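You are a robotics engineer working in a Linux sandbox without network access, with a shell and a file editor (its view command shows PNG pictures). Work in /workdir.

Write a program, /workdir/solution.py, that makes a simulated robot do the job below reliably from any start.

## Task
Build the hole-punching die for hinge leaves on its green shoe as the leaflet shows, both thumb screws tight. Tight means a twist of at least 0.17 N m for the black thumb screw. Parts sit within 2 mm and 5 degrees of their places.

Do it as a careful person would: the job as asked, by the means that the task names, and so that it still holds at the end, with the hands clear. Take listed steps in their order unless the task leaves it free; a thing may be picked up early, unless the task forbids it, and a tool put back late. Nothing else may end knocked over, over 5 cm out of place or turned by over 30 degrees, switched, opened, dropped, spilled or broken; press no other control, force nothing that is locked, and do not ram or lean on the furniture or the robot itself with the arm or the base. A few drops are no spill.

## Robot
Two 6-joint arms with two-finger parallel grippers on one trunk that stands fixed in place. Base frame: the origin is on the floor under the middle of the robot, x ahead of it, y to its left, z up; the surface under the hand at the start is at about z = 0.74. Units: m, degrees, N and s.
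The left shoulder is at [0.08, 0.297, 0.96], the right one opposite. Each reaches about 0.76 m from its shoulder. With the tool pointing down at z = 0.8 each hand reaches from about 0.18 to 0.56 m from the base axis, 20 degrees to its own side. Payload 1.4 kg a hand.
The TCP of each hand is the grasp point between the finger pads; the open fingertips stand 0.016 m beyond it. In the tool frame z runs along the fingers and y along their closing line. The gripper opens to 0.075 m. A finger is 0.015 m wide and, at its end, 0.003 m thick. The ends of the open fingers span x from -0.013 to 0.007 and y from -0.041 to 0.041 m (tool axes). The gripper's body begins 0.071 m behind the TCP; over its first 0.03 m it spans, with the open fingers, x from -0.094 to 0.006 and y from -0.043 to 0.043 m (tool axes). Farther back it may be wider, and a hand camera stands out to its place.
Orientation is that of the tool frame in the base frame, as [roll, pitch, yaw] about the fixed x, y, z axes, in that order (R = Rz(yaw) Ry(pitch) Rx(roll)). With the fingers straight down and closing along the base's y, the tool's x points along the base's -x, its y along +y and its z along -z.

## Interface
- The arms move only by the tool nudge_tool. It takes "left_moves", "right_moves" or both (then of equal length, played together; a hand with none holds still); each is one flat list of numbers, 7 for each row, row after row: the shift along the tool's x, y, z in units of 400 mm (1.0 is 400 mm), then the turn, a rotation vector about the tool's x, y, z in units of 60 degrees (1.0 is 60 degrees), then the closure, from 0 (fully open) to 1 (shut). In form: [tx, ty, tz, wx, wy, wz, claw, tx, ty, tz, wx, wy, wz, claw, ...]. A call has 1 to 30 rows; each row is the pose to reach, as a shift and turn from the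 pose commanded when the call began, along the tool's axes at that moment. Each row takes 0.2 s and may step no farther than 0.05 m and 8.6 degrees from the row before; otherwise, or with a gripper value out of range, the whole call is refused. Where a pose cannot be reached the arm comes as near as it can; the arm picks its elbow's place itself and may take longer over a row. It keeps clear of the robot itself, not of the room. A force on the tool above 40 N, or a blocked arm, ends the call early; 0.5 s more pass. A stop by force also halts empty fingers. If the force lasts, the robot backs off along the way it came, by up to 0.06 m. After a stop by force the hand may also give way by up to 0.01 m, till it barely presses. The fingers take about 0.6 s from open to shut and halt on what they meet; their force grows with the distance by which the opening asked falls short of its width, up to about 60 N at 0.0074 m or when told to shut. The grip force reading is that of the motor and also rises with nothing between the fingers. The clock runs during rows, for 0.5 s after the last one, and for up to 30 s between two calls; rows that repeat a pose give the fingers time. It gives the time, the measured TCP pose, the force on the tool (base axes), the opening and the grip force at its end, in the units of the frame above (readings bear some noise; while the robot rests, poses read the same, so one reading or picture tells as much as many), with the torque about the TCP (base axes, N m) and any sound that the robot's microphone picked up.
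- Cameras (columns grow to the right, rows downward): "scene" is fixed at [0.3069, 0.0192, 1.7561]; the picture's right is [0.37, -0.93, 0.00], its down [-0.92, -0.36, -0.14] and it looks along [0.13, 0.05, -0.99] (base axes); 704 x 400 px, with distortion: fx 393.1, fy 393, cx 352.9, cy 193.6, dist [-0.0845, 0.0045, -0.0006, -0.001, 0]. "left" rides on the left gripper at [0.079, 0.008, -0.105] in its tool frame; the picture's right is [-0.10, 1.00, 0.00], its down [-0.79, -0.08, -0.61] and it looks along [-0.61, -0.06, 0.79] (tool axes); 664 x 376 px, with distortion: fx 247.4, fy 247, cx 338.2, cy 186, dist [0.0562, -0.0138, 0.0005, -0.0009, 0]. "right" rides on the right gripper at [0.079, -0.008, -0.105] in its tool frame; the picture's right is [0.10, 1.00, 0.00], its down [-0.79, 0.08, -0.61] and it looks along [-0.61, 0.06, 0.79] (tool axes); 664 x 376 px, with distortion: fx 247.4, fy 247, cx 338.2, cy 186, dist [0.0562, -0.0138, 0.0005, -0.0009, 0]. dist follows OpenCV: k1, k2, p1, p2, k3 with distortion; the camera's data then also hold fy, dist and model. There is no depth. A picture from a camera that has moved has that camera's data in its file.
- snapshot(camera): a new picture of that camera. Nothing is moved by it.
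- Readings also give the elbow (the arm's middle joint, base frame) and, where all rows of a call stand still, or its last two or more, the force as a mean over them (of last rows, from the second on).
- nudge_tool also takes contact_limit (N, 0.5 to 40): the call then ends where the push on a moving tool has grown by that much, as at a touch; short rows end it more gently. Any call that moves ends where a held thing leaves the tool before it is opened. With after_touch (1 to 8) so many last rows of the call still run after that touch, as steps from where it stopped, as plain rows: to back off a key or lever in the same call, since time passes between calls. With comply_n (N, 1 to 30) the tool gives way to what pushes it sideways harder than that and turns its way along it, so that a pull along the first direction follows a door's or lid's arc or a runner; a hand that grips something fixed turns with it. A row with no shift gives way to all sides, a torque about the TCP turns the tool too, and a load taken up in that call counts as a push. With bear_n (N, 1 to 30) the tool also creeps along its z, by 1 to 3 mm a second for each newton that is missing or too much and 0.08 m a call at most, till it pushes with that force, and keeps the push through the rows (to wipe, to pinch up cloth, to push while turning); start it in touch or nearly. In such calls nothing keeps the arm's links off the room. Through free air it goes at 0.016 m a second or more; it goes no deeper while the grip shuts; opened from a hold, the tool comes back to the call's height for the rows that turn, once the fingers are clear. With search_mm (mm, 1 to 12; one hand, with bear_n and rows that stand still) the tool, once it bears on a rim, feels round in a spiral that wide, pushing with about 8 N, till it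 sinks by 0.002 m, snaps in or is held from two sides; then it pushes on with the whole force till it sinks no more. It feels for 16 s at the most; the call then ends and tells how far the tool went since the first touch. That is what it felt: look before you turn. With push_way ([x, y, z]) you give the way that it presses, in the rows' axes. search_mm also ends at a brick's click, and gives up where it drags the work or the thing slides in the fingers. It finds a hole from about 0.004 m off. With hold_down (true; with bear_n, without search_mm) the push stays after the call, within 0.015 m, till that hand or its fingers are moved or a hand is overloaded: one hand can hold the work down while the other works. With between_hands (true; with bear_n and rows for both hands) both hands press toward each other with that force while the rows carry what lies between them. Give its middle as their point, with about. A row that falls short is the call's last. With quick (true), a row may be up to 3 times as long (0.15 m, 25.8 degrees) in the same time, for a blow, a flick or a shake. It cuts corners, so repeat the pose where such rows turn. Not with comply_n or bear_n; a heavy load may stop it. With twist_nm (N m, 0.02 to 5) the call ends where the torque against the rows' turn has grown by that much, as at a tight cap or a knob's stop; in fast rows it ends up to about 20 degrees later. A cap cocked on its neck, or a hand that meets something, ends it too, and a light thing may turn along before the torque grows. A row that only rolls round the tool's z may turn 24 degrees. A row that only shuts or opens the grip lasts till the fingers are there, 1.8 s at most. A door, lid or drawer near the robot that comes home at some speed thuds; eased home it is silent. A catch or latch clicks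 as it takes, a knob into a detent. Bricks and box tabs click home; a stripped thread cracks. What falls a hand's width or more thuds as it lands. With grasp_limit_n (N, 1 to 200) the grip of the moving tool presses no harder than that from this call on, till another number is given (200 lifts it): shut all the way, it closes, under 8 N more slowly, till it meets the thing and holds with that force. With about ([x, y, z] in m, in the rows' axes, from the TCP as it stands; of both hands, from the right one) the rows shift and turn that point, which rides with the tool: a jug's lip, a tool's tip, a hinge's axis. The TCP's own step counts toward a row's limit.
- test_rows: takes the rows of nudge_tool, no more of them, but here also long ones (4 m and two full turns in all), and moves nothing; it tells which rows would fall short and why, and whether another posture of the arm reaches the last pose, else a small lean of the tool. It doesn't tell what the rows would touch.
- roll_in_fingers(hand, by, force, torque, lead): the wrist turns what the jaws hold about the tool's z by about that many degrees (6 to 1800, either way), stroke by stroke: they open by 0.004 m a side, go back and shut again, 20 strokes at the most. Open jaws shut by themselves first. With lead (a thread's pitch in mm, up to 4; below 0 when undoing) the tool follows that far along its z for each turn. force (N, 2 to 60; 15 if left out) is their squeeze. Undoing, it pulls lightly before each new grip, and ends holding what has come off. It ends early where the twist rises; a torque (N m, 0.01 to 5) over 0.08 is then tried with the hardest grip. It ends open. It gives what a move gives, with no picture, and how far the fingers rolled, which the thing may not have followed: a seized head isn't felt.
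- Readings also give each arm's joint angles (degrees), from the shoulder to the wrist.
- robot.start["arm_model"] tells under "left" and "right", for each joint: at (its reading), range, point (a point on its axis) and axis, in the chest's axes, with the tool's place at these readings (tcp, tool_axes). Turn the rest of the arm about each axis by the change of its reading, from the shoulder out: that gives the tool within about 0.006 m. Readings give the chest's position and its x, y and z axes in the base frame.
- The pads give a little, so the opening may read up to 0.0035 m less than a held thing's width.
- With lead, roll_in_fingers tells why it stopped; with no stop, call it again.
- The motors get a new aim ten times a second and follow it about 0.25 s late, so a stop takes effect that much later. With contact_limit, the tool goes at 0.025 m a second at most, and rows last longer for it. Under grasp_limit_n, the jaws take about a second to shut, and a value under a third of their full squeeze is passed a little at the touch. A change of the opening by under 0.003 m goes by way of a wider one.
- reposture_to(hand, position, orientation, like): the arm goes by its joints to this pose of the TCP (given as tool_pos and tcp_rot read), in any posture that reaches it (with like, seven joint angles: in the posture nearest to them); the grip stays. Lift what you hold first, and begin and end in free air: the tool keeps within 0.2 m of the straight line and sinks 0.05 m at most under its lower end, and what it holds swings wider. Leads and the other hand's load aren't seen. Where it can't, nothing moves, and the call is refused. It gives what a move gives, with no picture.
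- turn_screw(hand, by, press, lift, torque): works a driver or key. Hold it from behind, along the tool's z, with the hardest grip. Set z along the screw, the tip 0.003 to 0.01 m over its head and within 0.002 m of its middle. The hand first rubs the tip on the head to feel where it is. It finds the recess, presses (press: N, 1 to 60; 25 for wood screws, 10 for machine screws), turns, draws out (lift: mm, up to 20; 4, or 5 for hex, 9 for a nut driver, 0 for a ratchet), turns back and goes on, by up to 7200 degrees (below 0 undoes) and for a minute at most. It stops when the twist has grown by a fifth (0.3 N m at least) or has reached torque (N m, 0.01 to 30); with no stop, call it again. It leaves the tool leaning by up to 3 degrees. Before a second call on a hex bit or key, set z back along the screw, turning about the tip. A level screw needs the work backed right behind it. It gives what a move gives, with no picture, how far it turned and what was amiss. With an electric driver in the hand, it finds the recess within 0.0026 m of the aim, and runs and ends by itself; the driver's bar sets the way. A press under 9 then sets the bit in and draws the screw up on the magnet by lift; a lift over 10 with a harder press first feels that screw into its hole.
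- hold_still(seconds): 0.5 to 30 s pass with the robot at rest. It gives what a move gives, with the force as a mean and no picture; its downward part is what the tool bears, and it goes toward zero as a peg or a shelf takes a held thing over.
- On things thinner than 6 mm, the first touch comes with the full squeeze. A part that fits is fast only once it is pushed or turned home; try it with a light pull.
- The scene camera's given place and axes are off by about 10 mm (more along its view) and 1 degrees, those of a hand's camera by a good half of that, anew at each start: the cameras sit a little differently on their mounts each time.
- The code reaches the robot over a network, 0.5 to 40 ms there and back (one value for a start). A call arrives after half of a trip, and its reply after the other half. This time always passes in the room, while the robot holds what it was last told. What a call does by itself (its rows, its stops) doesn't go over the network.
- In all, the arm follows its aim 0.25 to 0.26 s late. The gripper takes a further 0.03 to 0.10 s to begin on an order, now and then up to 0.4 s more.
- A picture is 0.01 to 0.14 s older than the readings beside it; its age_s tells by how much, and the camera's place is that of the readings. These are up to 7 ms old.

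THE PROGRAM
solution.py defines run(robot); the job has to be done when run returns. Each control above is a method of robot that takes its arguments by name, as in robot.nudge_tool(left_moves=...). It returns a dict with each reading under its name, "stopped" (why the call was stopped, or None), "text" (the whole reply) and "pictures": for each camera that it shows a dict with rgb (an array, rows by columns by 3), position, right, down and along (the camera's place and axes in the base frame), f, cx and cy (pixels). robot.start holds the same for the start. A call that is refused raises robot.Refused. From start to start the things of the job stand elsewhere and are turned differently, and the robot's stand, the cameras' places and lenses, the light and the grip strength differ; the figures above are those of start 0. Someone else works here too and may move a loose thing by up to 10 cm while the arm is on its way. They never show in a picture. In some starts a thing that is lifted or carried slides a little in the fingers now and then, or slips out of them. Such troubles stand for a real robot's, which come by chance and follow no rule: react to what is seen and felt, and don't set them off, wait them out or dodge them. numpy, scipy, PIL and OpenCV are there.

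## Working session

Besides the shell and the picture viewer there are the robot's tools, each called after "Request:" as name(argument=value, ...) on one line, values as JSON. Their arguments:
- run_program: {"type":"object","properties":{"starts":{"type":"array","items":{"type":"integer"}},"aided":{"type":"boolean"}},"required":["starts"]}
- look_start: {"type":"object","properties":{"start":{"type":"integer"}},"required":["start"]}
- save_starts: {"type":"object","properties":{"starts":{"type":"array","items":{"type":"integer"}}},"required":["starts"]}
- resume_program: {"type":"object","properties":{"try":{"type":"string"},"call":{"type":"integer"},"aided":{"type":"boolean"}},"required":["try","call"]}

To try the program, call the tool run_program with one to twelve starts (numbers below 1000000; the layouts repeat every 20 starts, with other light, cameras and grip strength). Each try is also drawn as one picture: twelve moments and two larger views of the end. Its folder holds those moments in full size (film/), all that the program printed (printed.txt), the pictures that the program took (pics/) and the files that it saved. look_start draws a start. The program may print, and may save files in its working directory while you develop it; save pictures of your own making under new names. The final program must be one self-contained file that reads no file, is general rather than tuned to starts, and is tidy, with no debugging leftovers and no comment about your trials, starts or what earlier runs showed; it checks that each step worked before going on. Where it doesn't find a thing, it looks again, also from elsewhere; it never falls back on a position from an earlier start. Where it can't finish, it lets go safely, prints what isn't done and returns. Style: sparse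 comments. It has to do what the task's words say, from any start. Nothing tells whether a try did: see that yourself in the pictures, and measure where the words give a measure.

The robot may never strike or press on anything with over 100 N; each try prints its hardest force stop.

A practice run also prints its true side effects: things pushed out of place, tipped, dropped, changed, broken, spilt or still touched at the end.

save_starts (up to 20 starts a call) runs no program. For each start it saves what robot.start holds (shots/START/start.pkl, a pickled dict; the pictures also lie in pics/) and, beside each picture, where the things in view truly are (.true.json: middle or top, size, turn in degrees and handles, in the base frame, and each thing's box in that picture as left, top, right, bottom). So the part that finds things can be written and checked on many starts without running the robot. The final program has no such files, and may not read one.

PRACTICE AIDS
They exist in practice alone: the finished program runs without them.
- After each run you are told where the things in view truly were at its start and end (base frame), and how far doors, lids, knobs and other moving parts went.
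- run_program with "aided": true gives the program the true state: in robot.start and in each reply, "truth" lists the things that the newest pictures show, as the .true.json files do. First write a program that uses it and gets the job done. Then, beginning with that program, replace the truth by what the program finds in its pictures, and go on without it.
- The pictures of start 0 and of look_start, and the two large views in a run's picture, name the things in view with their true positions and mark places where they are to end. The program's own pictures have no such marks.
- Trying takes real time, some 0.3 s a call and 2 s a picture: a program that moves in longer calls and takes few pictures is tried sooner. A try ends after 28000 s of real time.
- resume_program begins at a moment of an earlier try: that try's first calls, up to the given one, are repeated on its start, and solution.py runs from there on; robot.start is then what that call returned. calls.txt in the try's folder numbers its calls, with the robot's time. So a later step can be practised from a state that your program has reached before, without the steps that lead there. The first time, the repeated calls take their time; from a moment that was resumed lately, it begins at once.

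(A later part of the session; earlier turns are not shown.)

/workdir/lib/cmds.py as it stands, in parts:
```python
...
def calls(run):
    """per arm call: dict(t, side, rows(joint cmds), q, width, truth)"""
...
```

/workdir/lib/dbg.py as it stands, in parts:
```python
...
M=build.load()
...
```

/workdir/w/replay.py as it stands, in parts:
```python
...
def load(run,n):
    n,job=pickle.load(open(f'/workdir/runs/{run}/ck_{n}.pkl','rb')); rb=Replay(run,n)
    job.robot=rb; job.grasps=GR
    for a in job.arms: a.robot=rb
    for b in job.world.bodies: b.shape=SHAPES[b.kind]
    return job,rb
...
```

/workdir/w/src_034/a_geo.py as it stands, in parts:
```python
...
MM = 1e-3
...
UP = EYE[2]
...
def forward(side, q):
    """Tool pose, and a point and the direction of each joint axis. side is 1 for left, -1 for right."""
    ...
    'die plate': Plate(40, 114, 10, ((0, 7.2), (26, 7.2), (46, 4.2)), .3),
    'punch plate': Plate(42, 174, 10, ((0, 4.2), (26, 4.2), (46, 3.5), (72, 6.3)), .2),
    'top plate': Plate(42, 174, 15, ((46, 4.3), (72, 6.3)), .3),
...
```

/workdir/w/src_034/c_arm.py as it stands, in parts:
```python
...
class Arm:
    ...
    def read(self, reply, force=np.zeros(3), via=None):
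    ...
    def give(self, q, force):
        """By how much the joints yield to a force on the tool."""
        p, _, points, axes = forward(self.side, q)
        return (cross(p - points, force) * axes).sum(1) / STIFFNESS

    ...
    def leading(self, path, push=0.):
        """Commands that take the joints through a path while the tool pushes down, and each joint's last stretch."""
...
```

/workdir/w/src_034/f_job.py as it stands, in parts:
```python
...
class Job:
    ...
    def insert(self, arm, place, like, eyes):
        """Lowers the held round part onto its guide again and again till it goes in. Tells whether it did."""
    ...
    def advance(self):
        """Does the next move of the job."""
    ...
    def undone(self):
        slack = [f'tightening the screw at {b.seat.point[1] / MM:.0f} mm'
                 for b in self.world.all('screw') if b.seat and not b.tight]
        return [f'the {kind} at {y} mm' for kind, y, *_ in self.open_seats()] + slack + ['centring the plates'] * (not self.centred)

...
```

```bash
cd /workdir; timeout 500 python w/met.py 033_start101 033_start100 033_start119 2>&1 | cut -c1-230
```

```text
033_start101 420
  call 427 right punch plate hold 2 rows 3 short [ 0.1 -0.7 -1.3  0.9 -0.2 -0. ] mm [ 6.  2. 11.] F [-1.9, -0.4, -5.3] q [  4.  47.  81.  51.  49. -97.]
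  call 430 right punch plate hold 2 rows 18 short [-0.2 -0.9 -1.4 -0.5 -1.1 -0.2] mm [ 6.  5. 19.] F [-2.1, -1.4, -6.2] q [ 34.  59.  45.  51.  57. -52.]
  call 430 right punch plate hold 2 rows 18 short [-0.2 -1.1 -1.3 -0.6 -1.1 -0.2] mm [ 6.  5. 20.] F [-0.4, -0.7, -4.2] q [ 34.  59.  45.  51.  57. -52.]
TROUBLE the hand has met something
  call 433 right punch plate hold 2 rows 9 short [-0.  -1.3 -0.5 -0.8 -1.1 -0.1] mm [ 3.  6. 18.] F [1.3, 1.9, -5.4] q [ 34.  59.  44.  51.  57. -52.]
  call 439 right punch plate hold 2 rows 9 short [ 0.2 -1.3 -0.3 -1.3 -0.9  0.4] mm [ 3.  8. 18.] F [2.5, 2.1, -5.1] q [ 34.  59.  42.  52.  58. -51.]
  call 444 right punch plate hold 2 rows 11 short [ 0.3 -0.5 -0.6 -1.1 -0.5  0.3] mm [ 3.  7. 10.] F [1.7, 2.0, -3.4] q [ 34.  57.  49.  46.  57. -51.]
  call 445 right punch plate hold 2 rows 11 short [-0.  -0.7 -0.3 -0.9 -0.3 -0.1] mm [ 4.  3. 10.] F [-0.6, 0.1, -4.9] q [ 34.  57.  49.  46.  57. -50.]
  call 446 right punch plate hold 2 rows 11 short [ 0.2 -0.2 -0.  -0.4 -0.2  0. ] mm [0. 3. 3.] F [3.3, 2.0, -4.2] q [ 34.  57.  49.  45.  57. -51.]
  call 447 right punch plate hold 2 rows 11 short [ 0.1 -0.2  0.2 -0.6 -0.2 -0.1] mm [1. 2. 2.] F [1.1, 0.0, -3.5] q [ 34.  57.  48.  45.  57. -50.]
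  call 448 right punch plate hold 2 rows 11 short [-0.  -0.3 -0.5 -0.2 -0.1 -0.1] mm [3. 2. 6.] F [-0.8, 0.5, -4.8] q [ 34.  57.  49.  45.  57. -50.]
  call 449 right punch plate hold 2 rows 11 short [-0.2  0.1 -0.2 -0.4 -0.2 -0.2] mm [3. 0. 1.] F [-2.1, -1.4, -5.8] q [ 35.  56.  49.  45.  57. -50.]
  call 450 right punch plate hold 2 rows 11 short [-0.1  0.4 -0.9  0.2  0.  -0.2] mm [2. 1. 1.] F [-3.1, -1.3, -5.1] q [ 34.  56.  50.  44.  57. -50.]
  call 456 right punch plate hold 2 rows 3 short [ 0.  -0.8 -1.4 -0.6 -0.3 -0. ] mm [ 6.  6. 18.] F [5.7, 3.1, -5.0] q [ 35.  58.  44.  52.  57. -50.]
  call 459 right punch plate hold 2 rows 11 short [ 0.1 -0.7 -0.5 -0.5 -0.4 -0. ] mm [ 2.  4. 11.] F [-2.6, -1.0, -6.3] q [ 34.  58.  47.  47.  57. -51.]
  call 460 right punch plate hold 2 rows 11 short [ 0.2 -0.2 -0.3 -0.8 -0.6 -0.1] mm [1. 5. 5.] F [1.1, 0.2, -4.8] q [ 34.  58.  47.  47.  57. -51.]
  call 461 right punch plate hold 2 rows 11 short [-0.   0.2 -1.1  0.2 -0.2  0.1] mm [2. 2. 4.] F [-0.6, -0.1, -5.1] q [ 34.  57.  48.  46.  57. -52.]
  call 462 right punch plate hold 2 rows 11 short [-0.1 -0.8  0.3 -0.6 -0.2 -0.3] mm [2. 1. 7.] F [2.6, 0.5, -5.1] q [ 35.  58.  46.  47.  57. -51.]
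  call 463 right punch plate hold 2 rows 11 short [ 0.1 -0.2  1.  -0.7  0.1  0.2] mm [-1. -0. -3.] F [0.9, 1.4, -4.3] q [ 34.  58.  46.  47.  57. -52.]
033_start100 419
  call 426 right punch plate hold 2 rows 4 short [ 0.2 -1.4 -0.5  0.2 -0.1  0.1] mm [ 6.  1. 12.] F [-2.0, 0.2, -5.6] q [ -3.  44.  88.  52.  52. -96.]
  call 429 right punch plate hold 2 rows 18 short [-0.2 -1.2 -0.3 -0.9 -0.8 -0.1] mm [ 6.  3. 14.] F [-2.1, -0.3, -5.7] q [ 30.  52.  56.  51.  58. -53.]
  call 434 right punch plate hold 2 rows 11 short [ 0.1 -0.4 -0.7 -0.8 -0.9 -0.1] mm [4. 6. 9.] F [-3.4, -1.1, -4.8] q [ 30.  51.  62.  44.  58. -52.]
  call 435 right punch plate hold 2 rows 11 short [ 0.1 -0.3 -0.5 -0.3 -0.4 -0. ] mm [2. 4. 6.] F [-0.6, -0.3, -4.7] q [ 30.  51.  62.  44.  58. -52.]
  call 436 right punch plate hold 2 rows 11 short [ 0.1  0.1  0.  -0.5 -0.1 -0.2] mm [ 1.  2. -0.] F [-3.5, -1.4, -4.5] q [ 30.  51.  61.  44.  57. -52.]
  call 437 right punch plate hold 2 rows 10 short [-0.1  0.3 -0.7  0.1 -0.2 -0.1] mm [2. 1. 1.] F [-1.2, -0.3, -4.8] q [ 30.  51.  62.  43.  57. -52.]
  call 438 right punch plate hold 2 rows 11 short [ 0.  -0.4 -0.1 -0.2 -0.1  0.1] mm [1. 1. 5.] F [3.4, 1.2, -4.9] q [ 30.  51.  61.  44.  57. -52.]
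  call 439 right punch plate hold 2 rows 11 short [ 0.   0.1  0.3  0.1 -0.1 -0.1] mm [-2. -1. -3.] F [1.7, 0.1, -3.5] q [ 30.  51.  61.  43.  57. -52.]
  call 450 right punch plate hold 1 rows 2 short [ 0.2  0.4 -0.8  0.1  0.5  0.3] mm [2. 1. 0.] F [-5.4, -2.2, -5.1] q [ 30.  54.  56.  49.  59. -52.]
  call 451 right punch plate hold 2 rows 3 short [ 0.1 -0.7 -1.5 -0.4  0.   0.1] mm [ 7.  5. 15.] F [0.7, 1.4, -4.8] q [ 30.  54.  53.  55.  59. -52.]
  call 454 right punch plate hold 2 rows 11 short [ 0.2 -0.2 -0.9 -0.2 -0.2 -0.1] mm [3. 5. 7.] F [-2.1, -0.7, -6.0] q [ 30.  54.  56.  50.  60. -52.]
  call 455 right punch plate hold 2 rows 11 short [ 0.1 -0.6  0.8 -0.8 -0.1  0.1] mm [-0.  1.  2.] F [-2.2, -1.3, -5.7] q [ 30.  54.  54.  50.  60. -53.]
  call 456 right punch plate hold 2 rows 11 short [ 0.1 -0.1  0.1 -0.3 -0.1  0.1] mm [0. 1. 1.] F [-3.7, -0.9, -5.1] q [ 30.  54.  55.  50.  60. -53.]
  call 457 right punch plate hold 2 rows 11 short [-0.1  0.3 -0.3  0.1 -0.1  0. ] mm [ 1. -1. -1.] F [-0.3, -0.1, -3.9] q [ 31.  53.  55.  49.  60. -52.]
  call 458 right punch plate hold 2 rows 10 short [-0.   0.3 -0.2  0.1 -0.1 -0.2] mm [-0. -0. -2.] F [-0.6, -0.7, -5.1] q [ 30.  53.  55.  49.  60. -52.]
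  call 464 right punch plate hold 2 rows 3 short [-0.1 -0.6 -2.   0.1 -0.1  0. ] mm [ 8.  4. 16.] F [-3.7, -2.6, -6.3] q [ 31.  55.  52.  55.  59. -52.]
  call 467 right punch plate hold 2 rows 11 short [ 0.2 -0.5 -0.4 -0.3 -0.3  0.1] mm [2. 4. 7.] F [-2.6, -1.0, -5.6] q [ 30.  55.  54.  51.  60. -52.]
  call 468 right punch plate hold 2 rows 11 short [ 0.1  0.3  0.  -0.4 -0.1 -0.1] mm [ 0.  1. -2.] F [-2.0, -1.8, -4.8] q [ 30.  54.  54.  51.  60. -52.]
  call 469 right punch plate hold 2 rows 10 short [ 0.1 -0.1  0.  -0.3  0.  -0. ] mm [1. 1. 1.] F [3.4, 1.2, -4.1] q [ 30.  54.  54.  51.  60. -52.]
  call 470 right punch plate hold 2 rows 11 short [ 0.1  0.3 -0.4  0.4 -0.1 -0.1] mm [-1.  0. -1.] F [1.0, 0.4, -3.9] q [ 30.  54.  54.  50.  60. -52.]
033_start119 506
  call 513 right punch plate hold 2 rows 4 short [ 0.  -1.3 -0.4  0.  -0.1 -0. ] mm [ 6.  1. 10.] F [0.4, -0.1, -6.7] q [  8.  34. 102.  38.  60. -79.]
  call 516 right punch plate hold 2 rows 17 short [-0.4 -1.2 -0.4 -1.  -0.5  0.1] mm [ 7.  3. 14.] F [2.5, 2.1, -3.5] q [ 40.  52.  54.  53.  67. -44.]
  call 521 right punch plate hold 2 rows 10 short [ 0.1 -0.5 -0.9 -0.7 -0.2 -0. ] mm [ 5.  7. 11.] F [-2.1, -3.1, -5.7] q [ 40.  50.  62.  45.  67. -43.]
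  call 522 right punch plate hold 2 rows 11 short [ 0.1 -0.3 -0.5 -0.4 -0.3  0. ] mm [2. 4. 6.] F [1.5, 0.2, -4.7] q [ 40.  50.  61.  45.  67. -44.]
  call 523 right punch plate hold 2 rows 11 short [-0.  -0.4 -0.4 -0.5 -0.1 -0.2] mm [4. 3. 7.] F [2.3, 1.7, -3.9] q [ 40.  50.  61.  45.  67. -43.]
  call 524 right punch plate hold 2 rows 11 short [ 0.1 -0.2 -0.2 -0.1 -0.  -0.1] mm [1. 2. 3.] F [2.7, 1.4, -5.6] q [ 40.  50.  61.  44.  67. -43.]
  call 525 right punch plate hold 2 rows 11 short [ 0.1 -0.3 -0.5 -0.2  0.1  0. ] mm [2. 3. 6.] F [1.0, 0.2, -4.6] q [ 40.  50.  61.  45.  67. -44.]
  call 526 right punch plate hold 2 rows 11 short [-0.   0.   0.1  0.2 -0.  -0.1] mm [-1. -1. -1.] F [2.2, 1.3, -3.8] q [ 40.  50.  60.  44.  67. -43.]
  call 534 right punch plate hold 1 rows 2 short [-0.  -0.4 -1.4  0.8 -0.2  0.1] mm [ 3.  3. 10.] F [-3.8, -3.0, -6.5] q [ 41.  56.  53.  51.  70. -44.]
  call 535 right punch plate hold 2 rows 4 short [ 0.1 -1.1 -0.4 -0.8 -0.  -0. ] mm [ 4.  5. 13.] F [1.1, 1.0, -4.7] q [ 41.  56.  45.  61.  70. -44.]
  call 538 right punch plate hold 2 rows 11 short [ 0.2 -0.5 -0.8 -0.2 -0.2 -0. ] mm [ 2.  5. 10.] F [1.4, 1.2, -4.9] q [ 41.  55.  51.  54.  70. -44.]
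  call 539 right punch plate hold 2 rows 11 short [ 0.  -0.2 -0.  -0.3 -0.1  0. ] mm [1. 1. 2.] F [3.3, 0.2, -3.8] q [ 41.  55.  50.  54.  70. -44.]
  call 540 right punch plate hold 2 rows 11 short [ 0.  -0.2  0.3 -0.4 -0.  -0.1] mm [0. 1. 1.] F [0.2, 0.0, -4.0] q [ 41.  55.  50.  54.  70. -44.]
  call 551 right punch plate hold 1 rows 2 short [ 0.1 -0.3  0.   1.3  0.6 -0.1] mm [-3. -4.  1.] F [7.0, 4.7, -0.2] q [ 42.  62.  39.  61.  72. -44.]
  call 552 right punch plate hold 2 rows 3 short [ 0.1 -1.3 -0.4 -0.3  0.1 -0. ] mm [ 3.  4. 15.] F [4.3, 3.7, -5.1] q [ 42.  65.  28.  71.  72. -44.]
  call 555 right punch plate hold 2 rows 10 short [ 0.1 -0.3 -1.2  0.7  0.1 -0.1] mm [1. 2. 8.] F [0.2, 0.7, -2.2] q [ 42.  65.  32.  67.  74. -44.]
  call 556 right punch plate hold 2 rows 11 short [ 0.  -0.4 -0.9  0.1  0.  -0. ] mm [3. 2. 8.] F [3.9, 2.7, -4.5] q [ 43.  65.  32.  68.  75. -44.]
  call 557 right punch plate hold 2 rows 11 short [ 0.  -1.2  0.6 -0.7 -0.2  0.1] mm [1. 2. 8.] F [-4.5, -4.4, -7.1] q [ 43.  66.  30.  69.  75. -44.]
  call 558 right punch plate hold 2 rows 11 short [ 0.  -0.5  1.1 -0.7 -0.1 -0. ] mm [-0. -0. -0.] F [-3.7, -3.9, -5.7] q [ 43.  65.  30.  69.  75. -44.]
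```

```bash
cd /workdir; cat > w/mass.py <<'EOF'
# the load that the motors carry in free moves, by the part in the hand
import sys; sys.path.insert(0,'/workdir/lib'); sys.path.insert(0,'/workdir/w')
from replay import *
import io,contextlib
rows=[]
def go(run,n):
    job,rb=load(run,n)
    orig=M.Arm.follow
    def follow(arm,path,hold=3,trim=0.):
        n0=rb.n; lead=arm.lead.copy(); commands,stretch=arm.leading(path)
        out=orig(arm,path,hold,trim)
        if hold>=2:
            r=rb.calls[rb.n-1][2]; q=arm.state.q
            miss=out+trim
            g=arm.give(q,-9.8*UP)      # degrees per kg
            rows.append((run,arm.held.kind if arm.held else 'none',r[arm.name+'_wrist_force'][2],miss,g,stretch,(forward(arm.side,path[-1])[0]-forward(arm.side,q)[0])[2]/MM,np.any(trim),len(path)))
        return out
    M.Arm.follow=follow
    before=job.undone()
    try:
        for _ in range(8):
            try: job.advance()
            except M.Trouble as t: job.setbacks+=1; [setattr(a.held,'misses',a.held.misses+1) for a in job.arms if a.held]
            if job.undone()!=before: break
    except Done as d: pass
    M.Arm.follow=orig
for run in sys.argv[2:]:
    txt=open(f'/workdir/runs/{run}/out.txt').read().split('\n')
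    for label in('dowel at -46','spring at -72','punch at -26'):
        ls=[l for l in txt if l.startswith('[checkpoint '+label)]
        if ls:
            with contextlib.redirect_stdout(io.StringIO()): go(run,int(ls[0].split('call ')[1].split()[0]))
pickle.dump(rows,open(sys.argv[1],'wb'))
EOF
(timeout 550 python w/mass.py w/mass_a.pkl 033_start100 033_start101 033_start104 033_start107 033_start110 033_start119 &
timeout 550 python w/mass.py w/mass_b.pkl 033_start123 033_start126 033_start132 033_start135 033_start136 033_start138; wait)
python - <<'EOF'
import pickle,numpy as np
np.set_printoptions(precision=2,suppress=True,linewidth=170)
rows=pickle.load(open('/workdir/w/mass_a.pkl','rb'))+pickle.load(open('/workdir/w/mass_b.pkl','rb'))
for kind in('none','die plate','punch plate','top plate'):
    R=[r for r in rows if r[1]==kind]
    F=np.array([r[2] for r in R]); print(kind,len(R),'Fz mean %.2f median %.2f sd %.2f'%(F.mean(),np.median(F),F.std()))
    for run in sorted({r[0] for r in R}):
        S=[r for r in R if r[0]==run]; first=[r[6] for r in S if not r[7]]
        print('   ',run,len(S),'Fz %.1f'%np.median([r[2] for r in S]),'low by',np.round(first[:8]))
EOF
```

```text
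none 161 Fz mean -0.07 median -0.10 sd 0.62
    033_start100 15 Fz 0.0 low by [ 2. -0. -5. -2. -0.  1. -0. -3.]
    033_start101 11 Fz 0.1 low by [-0.  0. -3.  0. -1.  1. -2. -8.]
    033_start104 14 Fz 0.0 low by [-0. -1.  0.  2. -0. -1. -1. -0.]
    033_start107 18 Fz -0.2 low by [-2.  0.  0.  3.  2.  0. -2. -3.]
    033_start110 13 Fz -0.1 low by [ 2.  1. -1. -1.  2. -0. -1. -4.]
    033_start119 17 Fz 0.2 low by [-0. -0. -2. -2. -1.  1.  0. -1.]
    033_start123 13 Fz -0.2 low by [ 1. -0.  0.  0. -1. -1.  2. -3.]
    033_start126 13 Fz -0.2 low by [ 2. -0. -0. -1.  1.  0. -4. -3.]
    033_start132 13 Fz -0.2 low by [ 1. -1. -1.  1. -1.  0. -2. -2.]
    033_start135 9 Fz -0.2 low by [ 0. -1. -4.  1. -0. -2. -1. -0.]
    033_start136 13 Fz -0.1 low by [ 1.  0. -0. -2. -1. -1. -7. -3.]
    033_start138 12 Fz -0.5 low by [ 2.  0. -2. -2.  1.  1. -1. -3.]
die plate 87 Fz mean -3.12 median -3.10 sd 0.63
    033_start100 3 Fz -3.3 low by [ 0.  1. -7.]
    033_start101 16 Fz -3.3 low by [ 1.  4.  3. -3.  3.]
    033_start104 9 Fz -3.3 low by [ 1.  0. -3.  2. -1.]
    033_start107 11 Fz -2.9 low by [-0. -3. -2.  5. -3.]
    033_start110 9 Fz -3.2 low by [-1. -2. -1.  1. -0.]
    033_start119 7 Fz -2.9 low by [-0. -2. -2. -1. -2.]
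    033_start123 2 Fz -3.4 low by [ 1. -1.]
    033_start126 4 Fz -3.0 low by [-3. -0. -1.]
    033_start132 5 Fz -2.1 low by [ 0.  0. -0.]
    033_start135 7 Fz -3.0 low by [-0. -0. -2.]
    033_start136 6 Fz -3.2 low by [-2.  1.  1.]
    033_start138 8 Fz -3.0 low by [-1.  0. -1. -0. -1.]
punch plate 117 Fz mean -4.91 median -4.90 sd 0.92
    033_start100 19 Fz -4.8 low by [12. 14. 10. 14.  8. 16.  8.]
    033_start101 16 Fz -5.0 low by [11. 18. 18. 10. 17. 11.]
    033_start104 23 Fz -4.6 low by [12. 18. 10. 15.  9. 11.  9.]
    033_start107 7 Fz -4.9 low by [ 8. 13.  9.]
    033_start110 14 Fz -4.6 low by [11. 12.  8. 13.  8.]
    033_start119 17 Fz -4.7 low by [10. 14. 11. 12. 10. 15.  8.]
    033_start123 4 Fz -5.3 low by [ 9. 12.  9.]
    033_start126 5 Fz -4.2 low by [5. 7. 6.]
    033_start132 5 Fz -5.5 low by [7. 6. 8.]
    033_start136 4 Fz -5.3 low by [8. 8. 7.]
    033_start138 3 Fz -5.2 low by [6. 8. 9.]
top plate 70 Fz mean -2.98 median -3.10 sd 0.74
    033_start100 12 Fz -3.2 low by [  2.  -7. -10.  -1.  -9.]
    033_start104 4 Fz -3.3 low by [-0.  3. -6.]
    033_start107 8 Fz -3.1 low by [-1. -1. -1. -3. -7.]
    033_start110 5 Fz -2.2 low by [-1. -4. -5.]
    033_start119 7 Fz -3.0 low by [ 0. -4. -3.]
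    033_start123 5 Fz -2.6 low by [-8. -2. -5.]
    033_start126 5 Fz -2.6 low by [ 0.  0. -4.]
    033_start132 6 Fz -3.2 low by [-0. -2. -3.]
    033_start135 7 Fz -2.7 low by [ -0. -11.  -3.]
    033_start136 6 Fz -3.2 low by [-0. -2. -1.]
    033_start138 5 Fz -2.2 low by [-0.  1. -3. -2. -2.]
```

```bash
cd /workdir; sed -n 325,345p src/a_geo.py | cut -c1-200; sed -i "s/(46, 3.5), (72, 6.3)), .2),/(46, 3.5), (72, 6.3)), .5),/" src/a_geo.py; python lib/final.py; diff w/final.py w/final_034.py; cp w/final.py solution.py; cp w/final.py w/final_036.py; cp -r src w/src_036; python -c "import ast;ast.parse(open('solution.py').read());print('ok')"
```

```text
                  [(x, y, 0, r) for x, y, r in RACK_HOLES[:5]]),
    'tray': Shape([block(117.5, 100, -18, -12), block(103, 5, -12, 0, 35), block(103, 5, -12, 0, -35)],
                  [rectangle(117.5, 100, -12, 10), rectangle(103, 5, 0, 10, 35), rectangle(103, 5, 0, 10, -35)]),
    'leaflet': Shape([Solid(np.vstack([corners((0, 280), (-212, 212), (0,)), corners((140,), (-212, 212), (263,))]))],
                     [segment((0, -212, 0), (0, 212, 0), 10)] + [segment((0, y, 0), (94, y, 176.6), 10) for y in (-212, 212)]),
    'dowel': Turned([(2.4, 0, 4, 1.6), (4, 1.6, 4, 34.4), (4, 34.4, 2.4, 36)], [], .014),
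    'pillar': Turned([(4.3, 0, 6, 1.7), (6, 1.7, 6, 90.3), (6, 90.3, 4.3, 92)], [], .08),
    'bush': Turned([(6.3, 0, 6.9, .7), (6.9, .7, 6.9, 19)], [19], .02, 3),
    'spring': Turned([(10, .4, 11.3, 2.4), (11.3, 2.4, 11.3, 43.4), (11.3, 43.4, 10, 45.4)], [], .04),
    'punch': Turned([(2.5, 0, 2.5, 6), (2.5, 6, 4, 9.5), (4, 9.5, 4, 33), (6, 33, 6, 40.4), (6, 40.4, 5.4, 41)], [41], .018),
    'screw': Turned([(3, 0, 4, 1.2), (4, 1.2, 4, 20), (7, 20, 7, 29), (12.15, 29, 12.15, 38), (12.15, 38, 11.3, 39)], [20], .03),
    'die plate': Plate(40, 114, 10, ((0, 7.2), (26, 7.2), (46, 4.2)), .3),
    'punch plate': Plate(42, 174, 10, ((0, 4.2), (26, 4.2), (46, 3.5), (72, 6.3)), .2),
    'top plate': Plate(42, 174, 15, ((46, 4.3), (72, 6.3)), .3),
}

# One finger in mm, y outward from its pad.
FINGER_OUTLINE = np.array([[-54.8, 2.3, -40], [-34.1, 1.1, -15], [-7, -.1, 16], [4.5, -.1, 16], [6, .2, 16],
                           [6, 2.7, 16], [5.6, 7.8, -10.5], [5.6, 22.1, -45]])
FINGER_SECTIONS = [corners((-7, 6), (0, 2.8), (16,)), corners((-30, 6), (0, 7.8), (-10.5,)),
                   corners((-84, 6), (0, 33), (-71,))]
2728 lines
337c337
<     'punch plate': Plate(42, 174, 10, ((0, 4.2), (26, 4.2), (46, 3.5), (72, 6.3)), .5),
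---
>     'punch plate': Plate(42, 174, 10, ((0, 4.2), (26, 4.2), (46, 3.5), (72, 6.3)), .2),
ok
```

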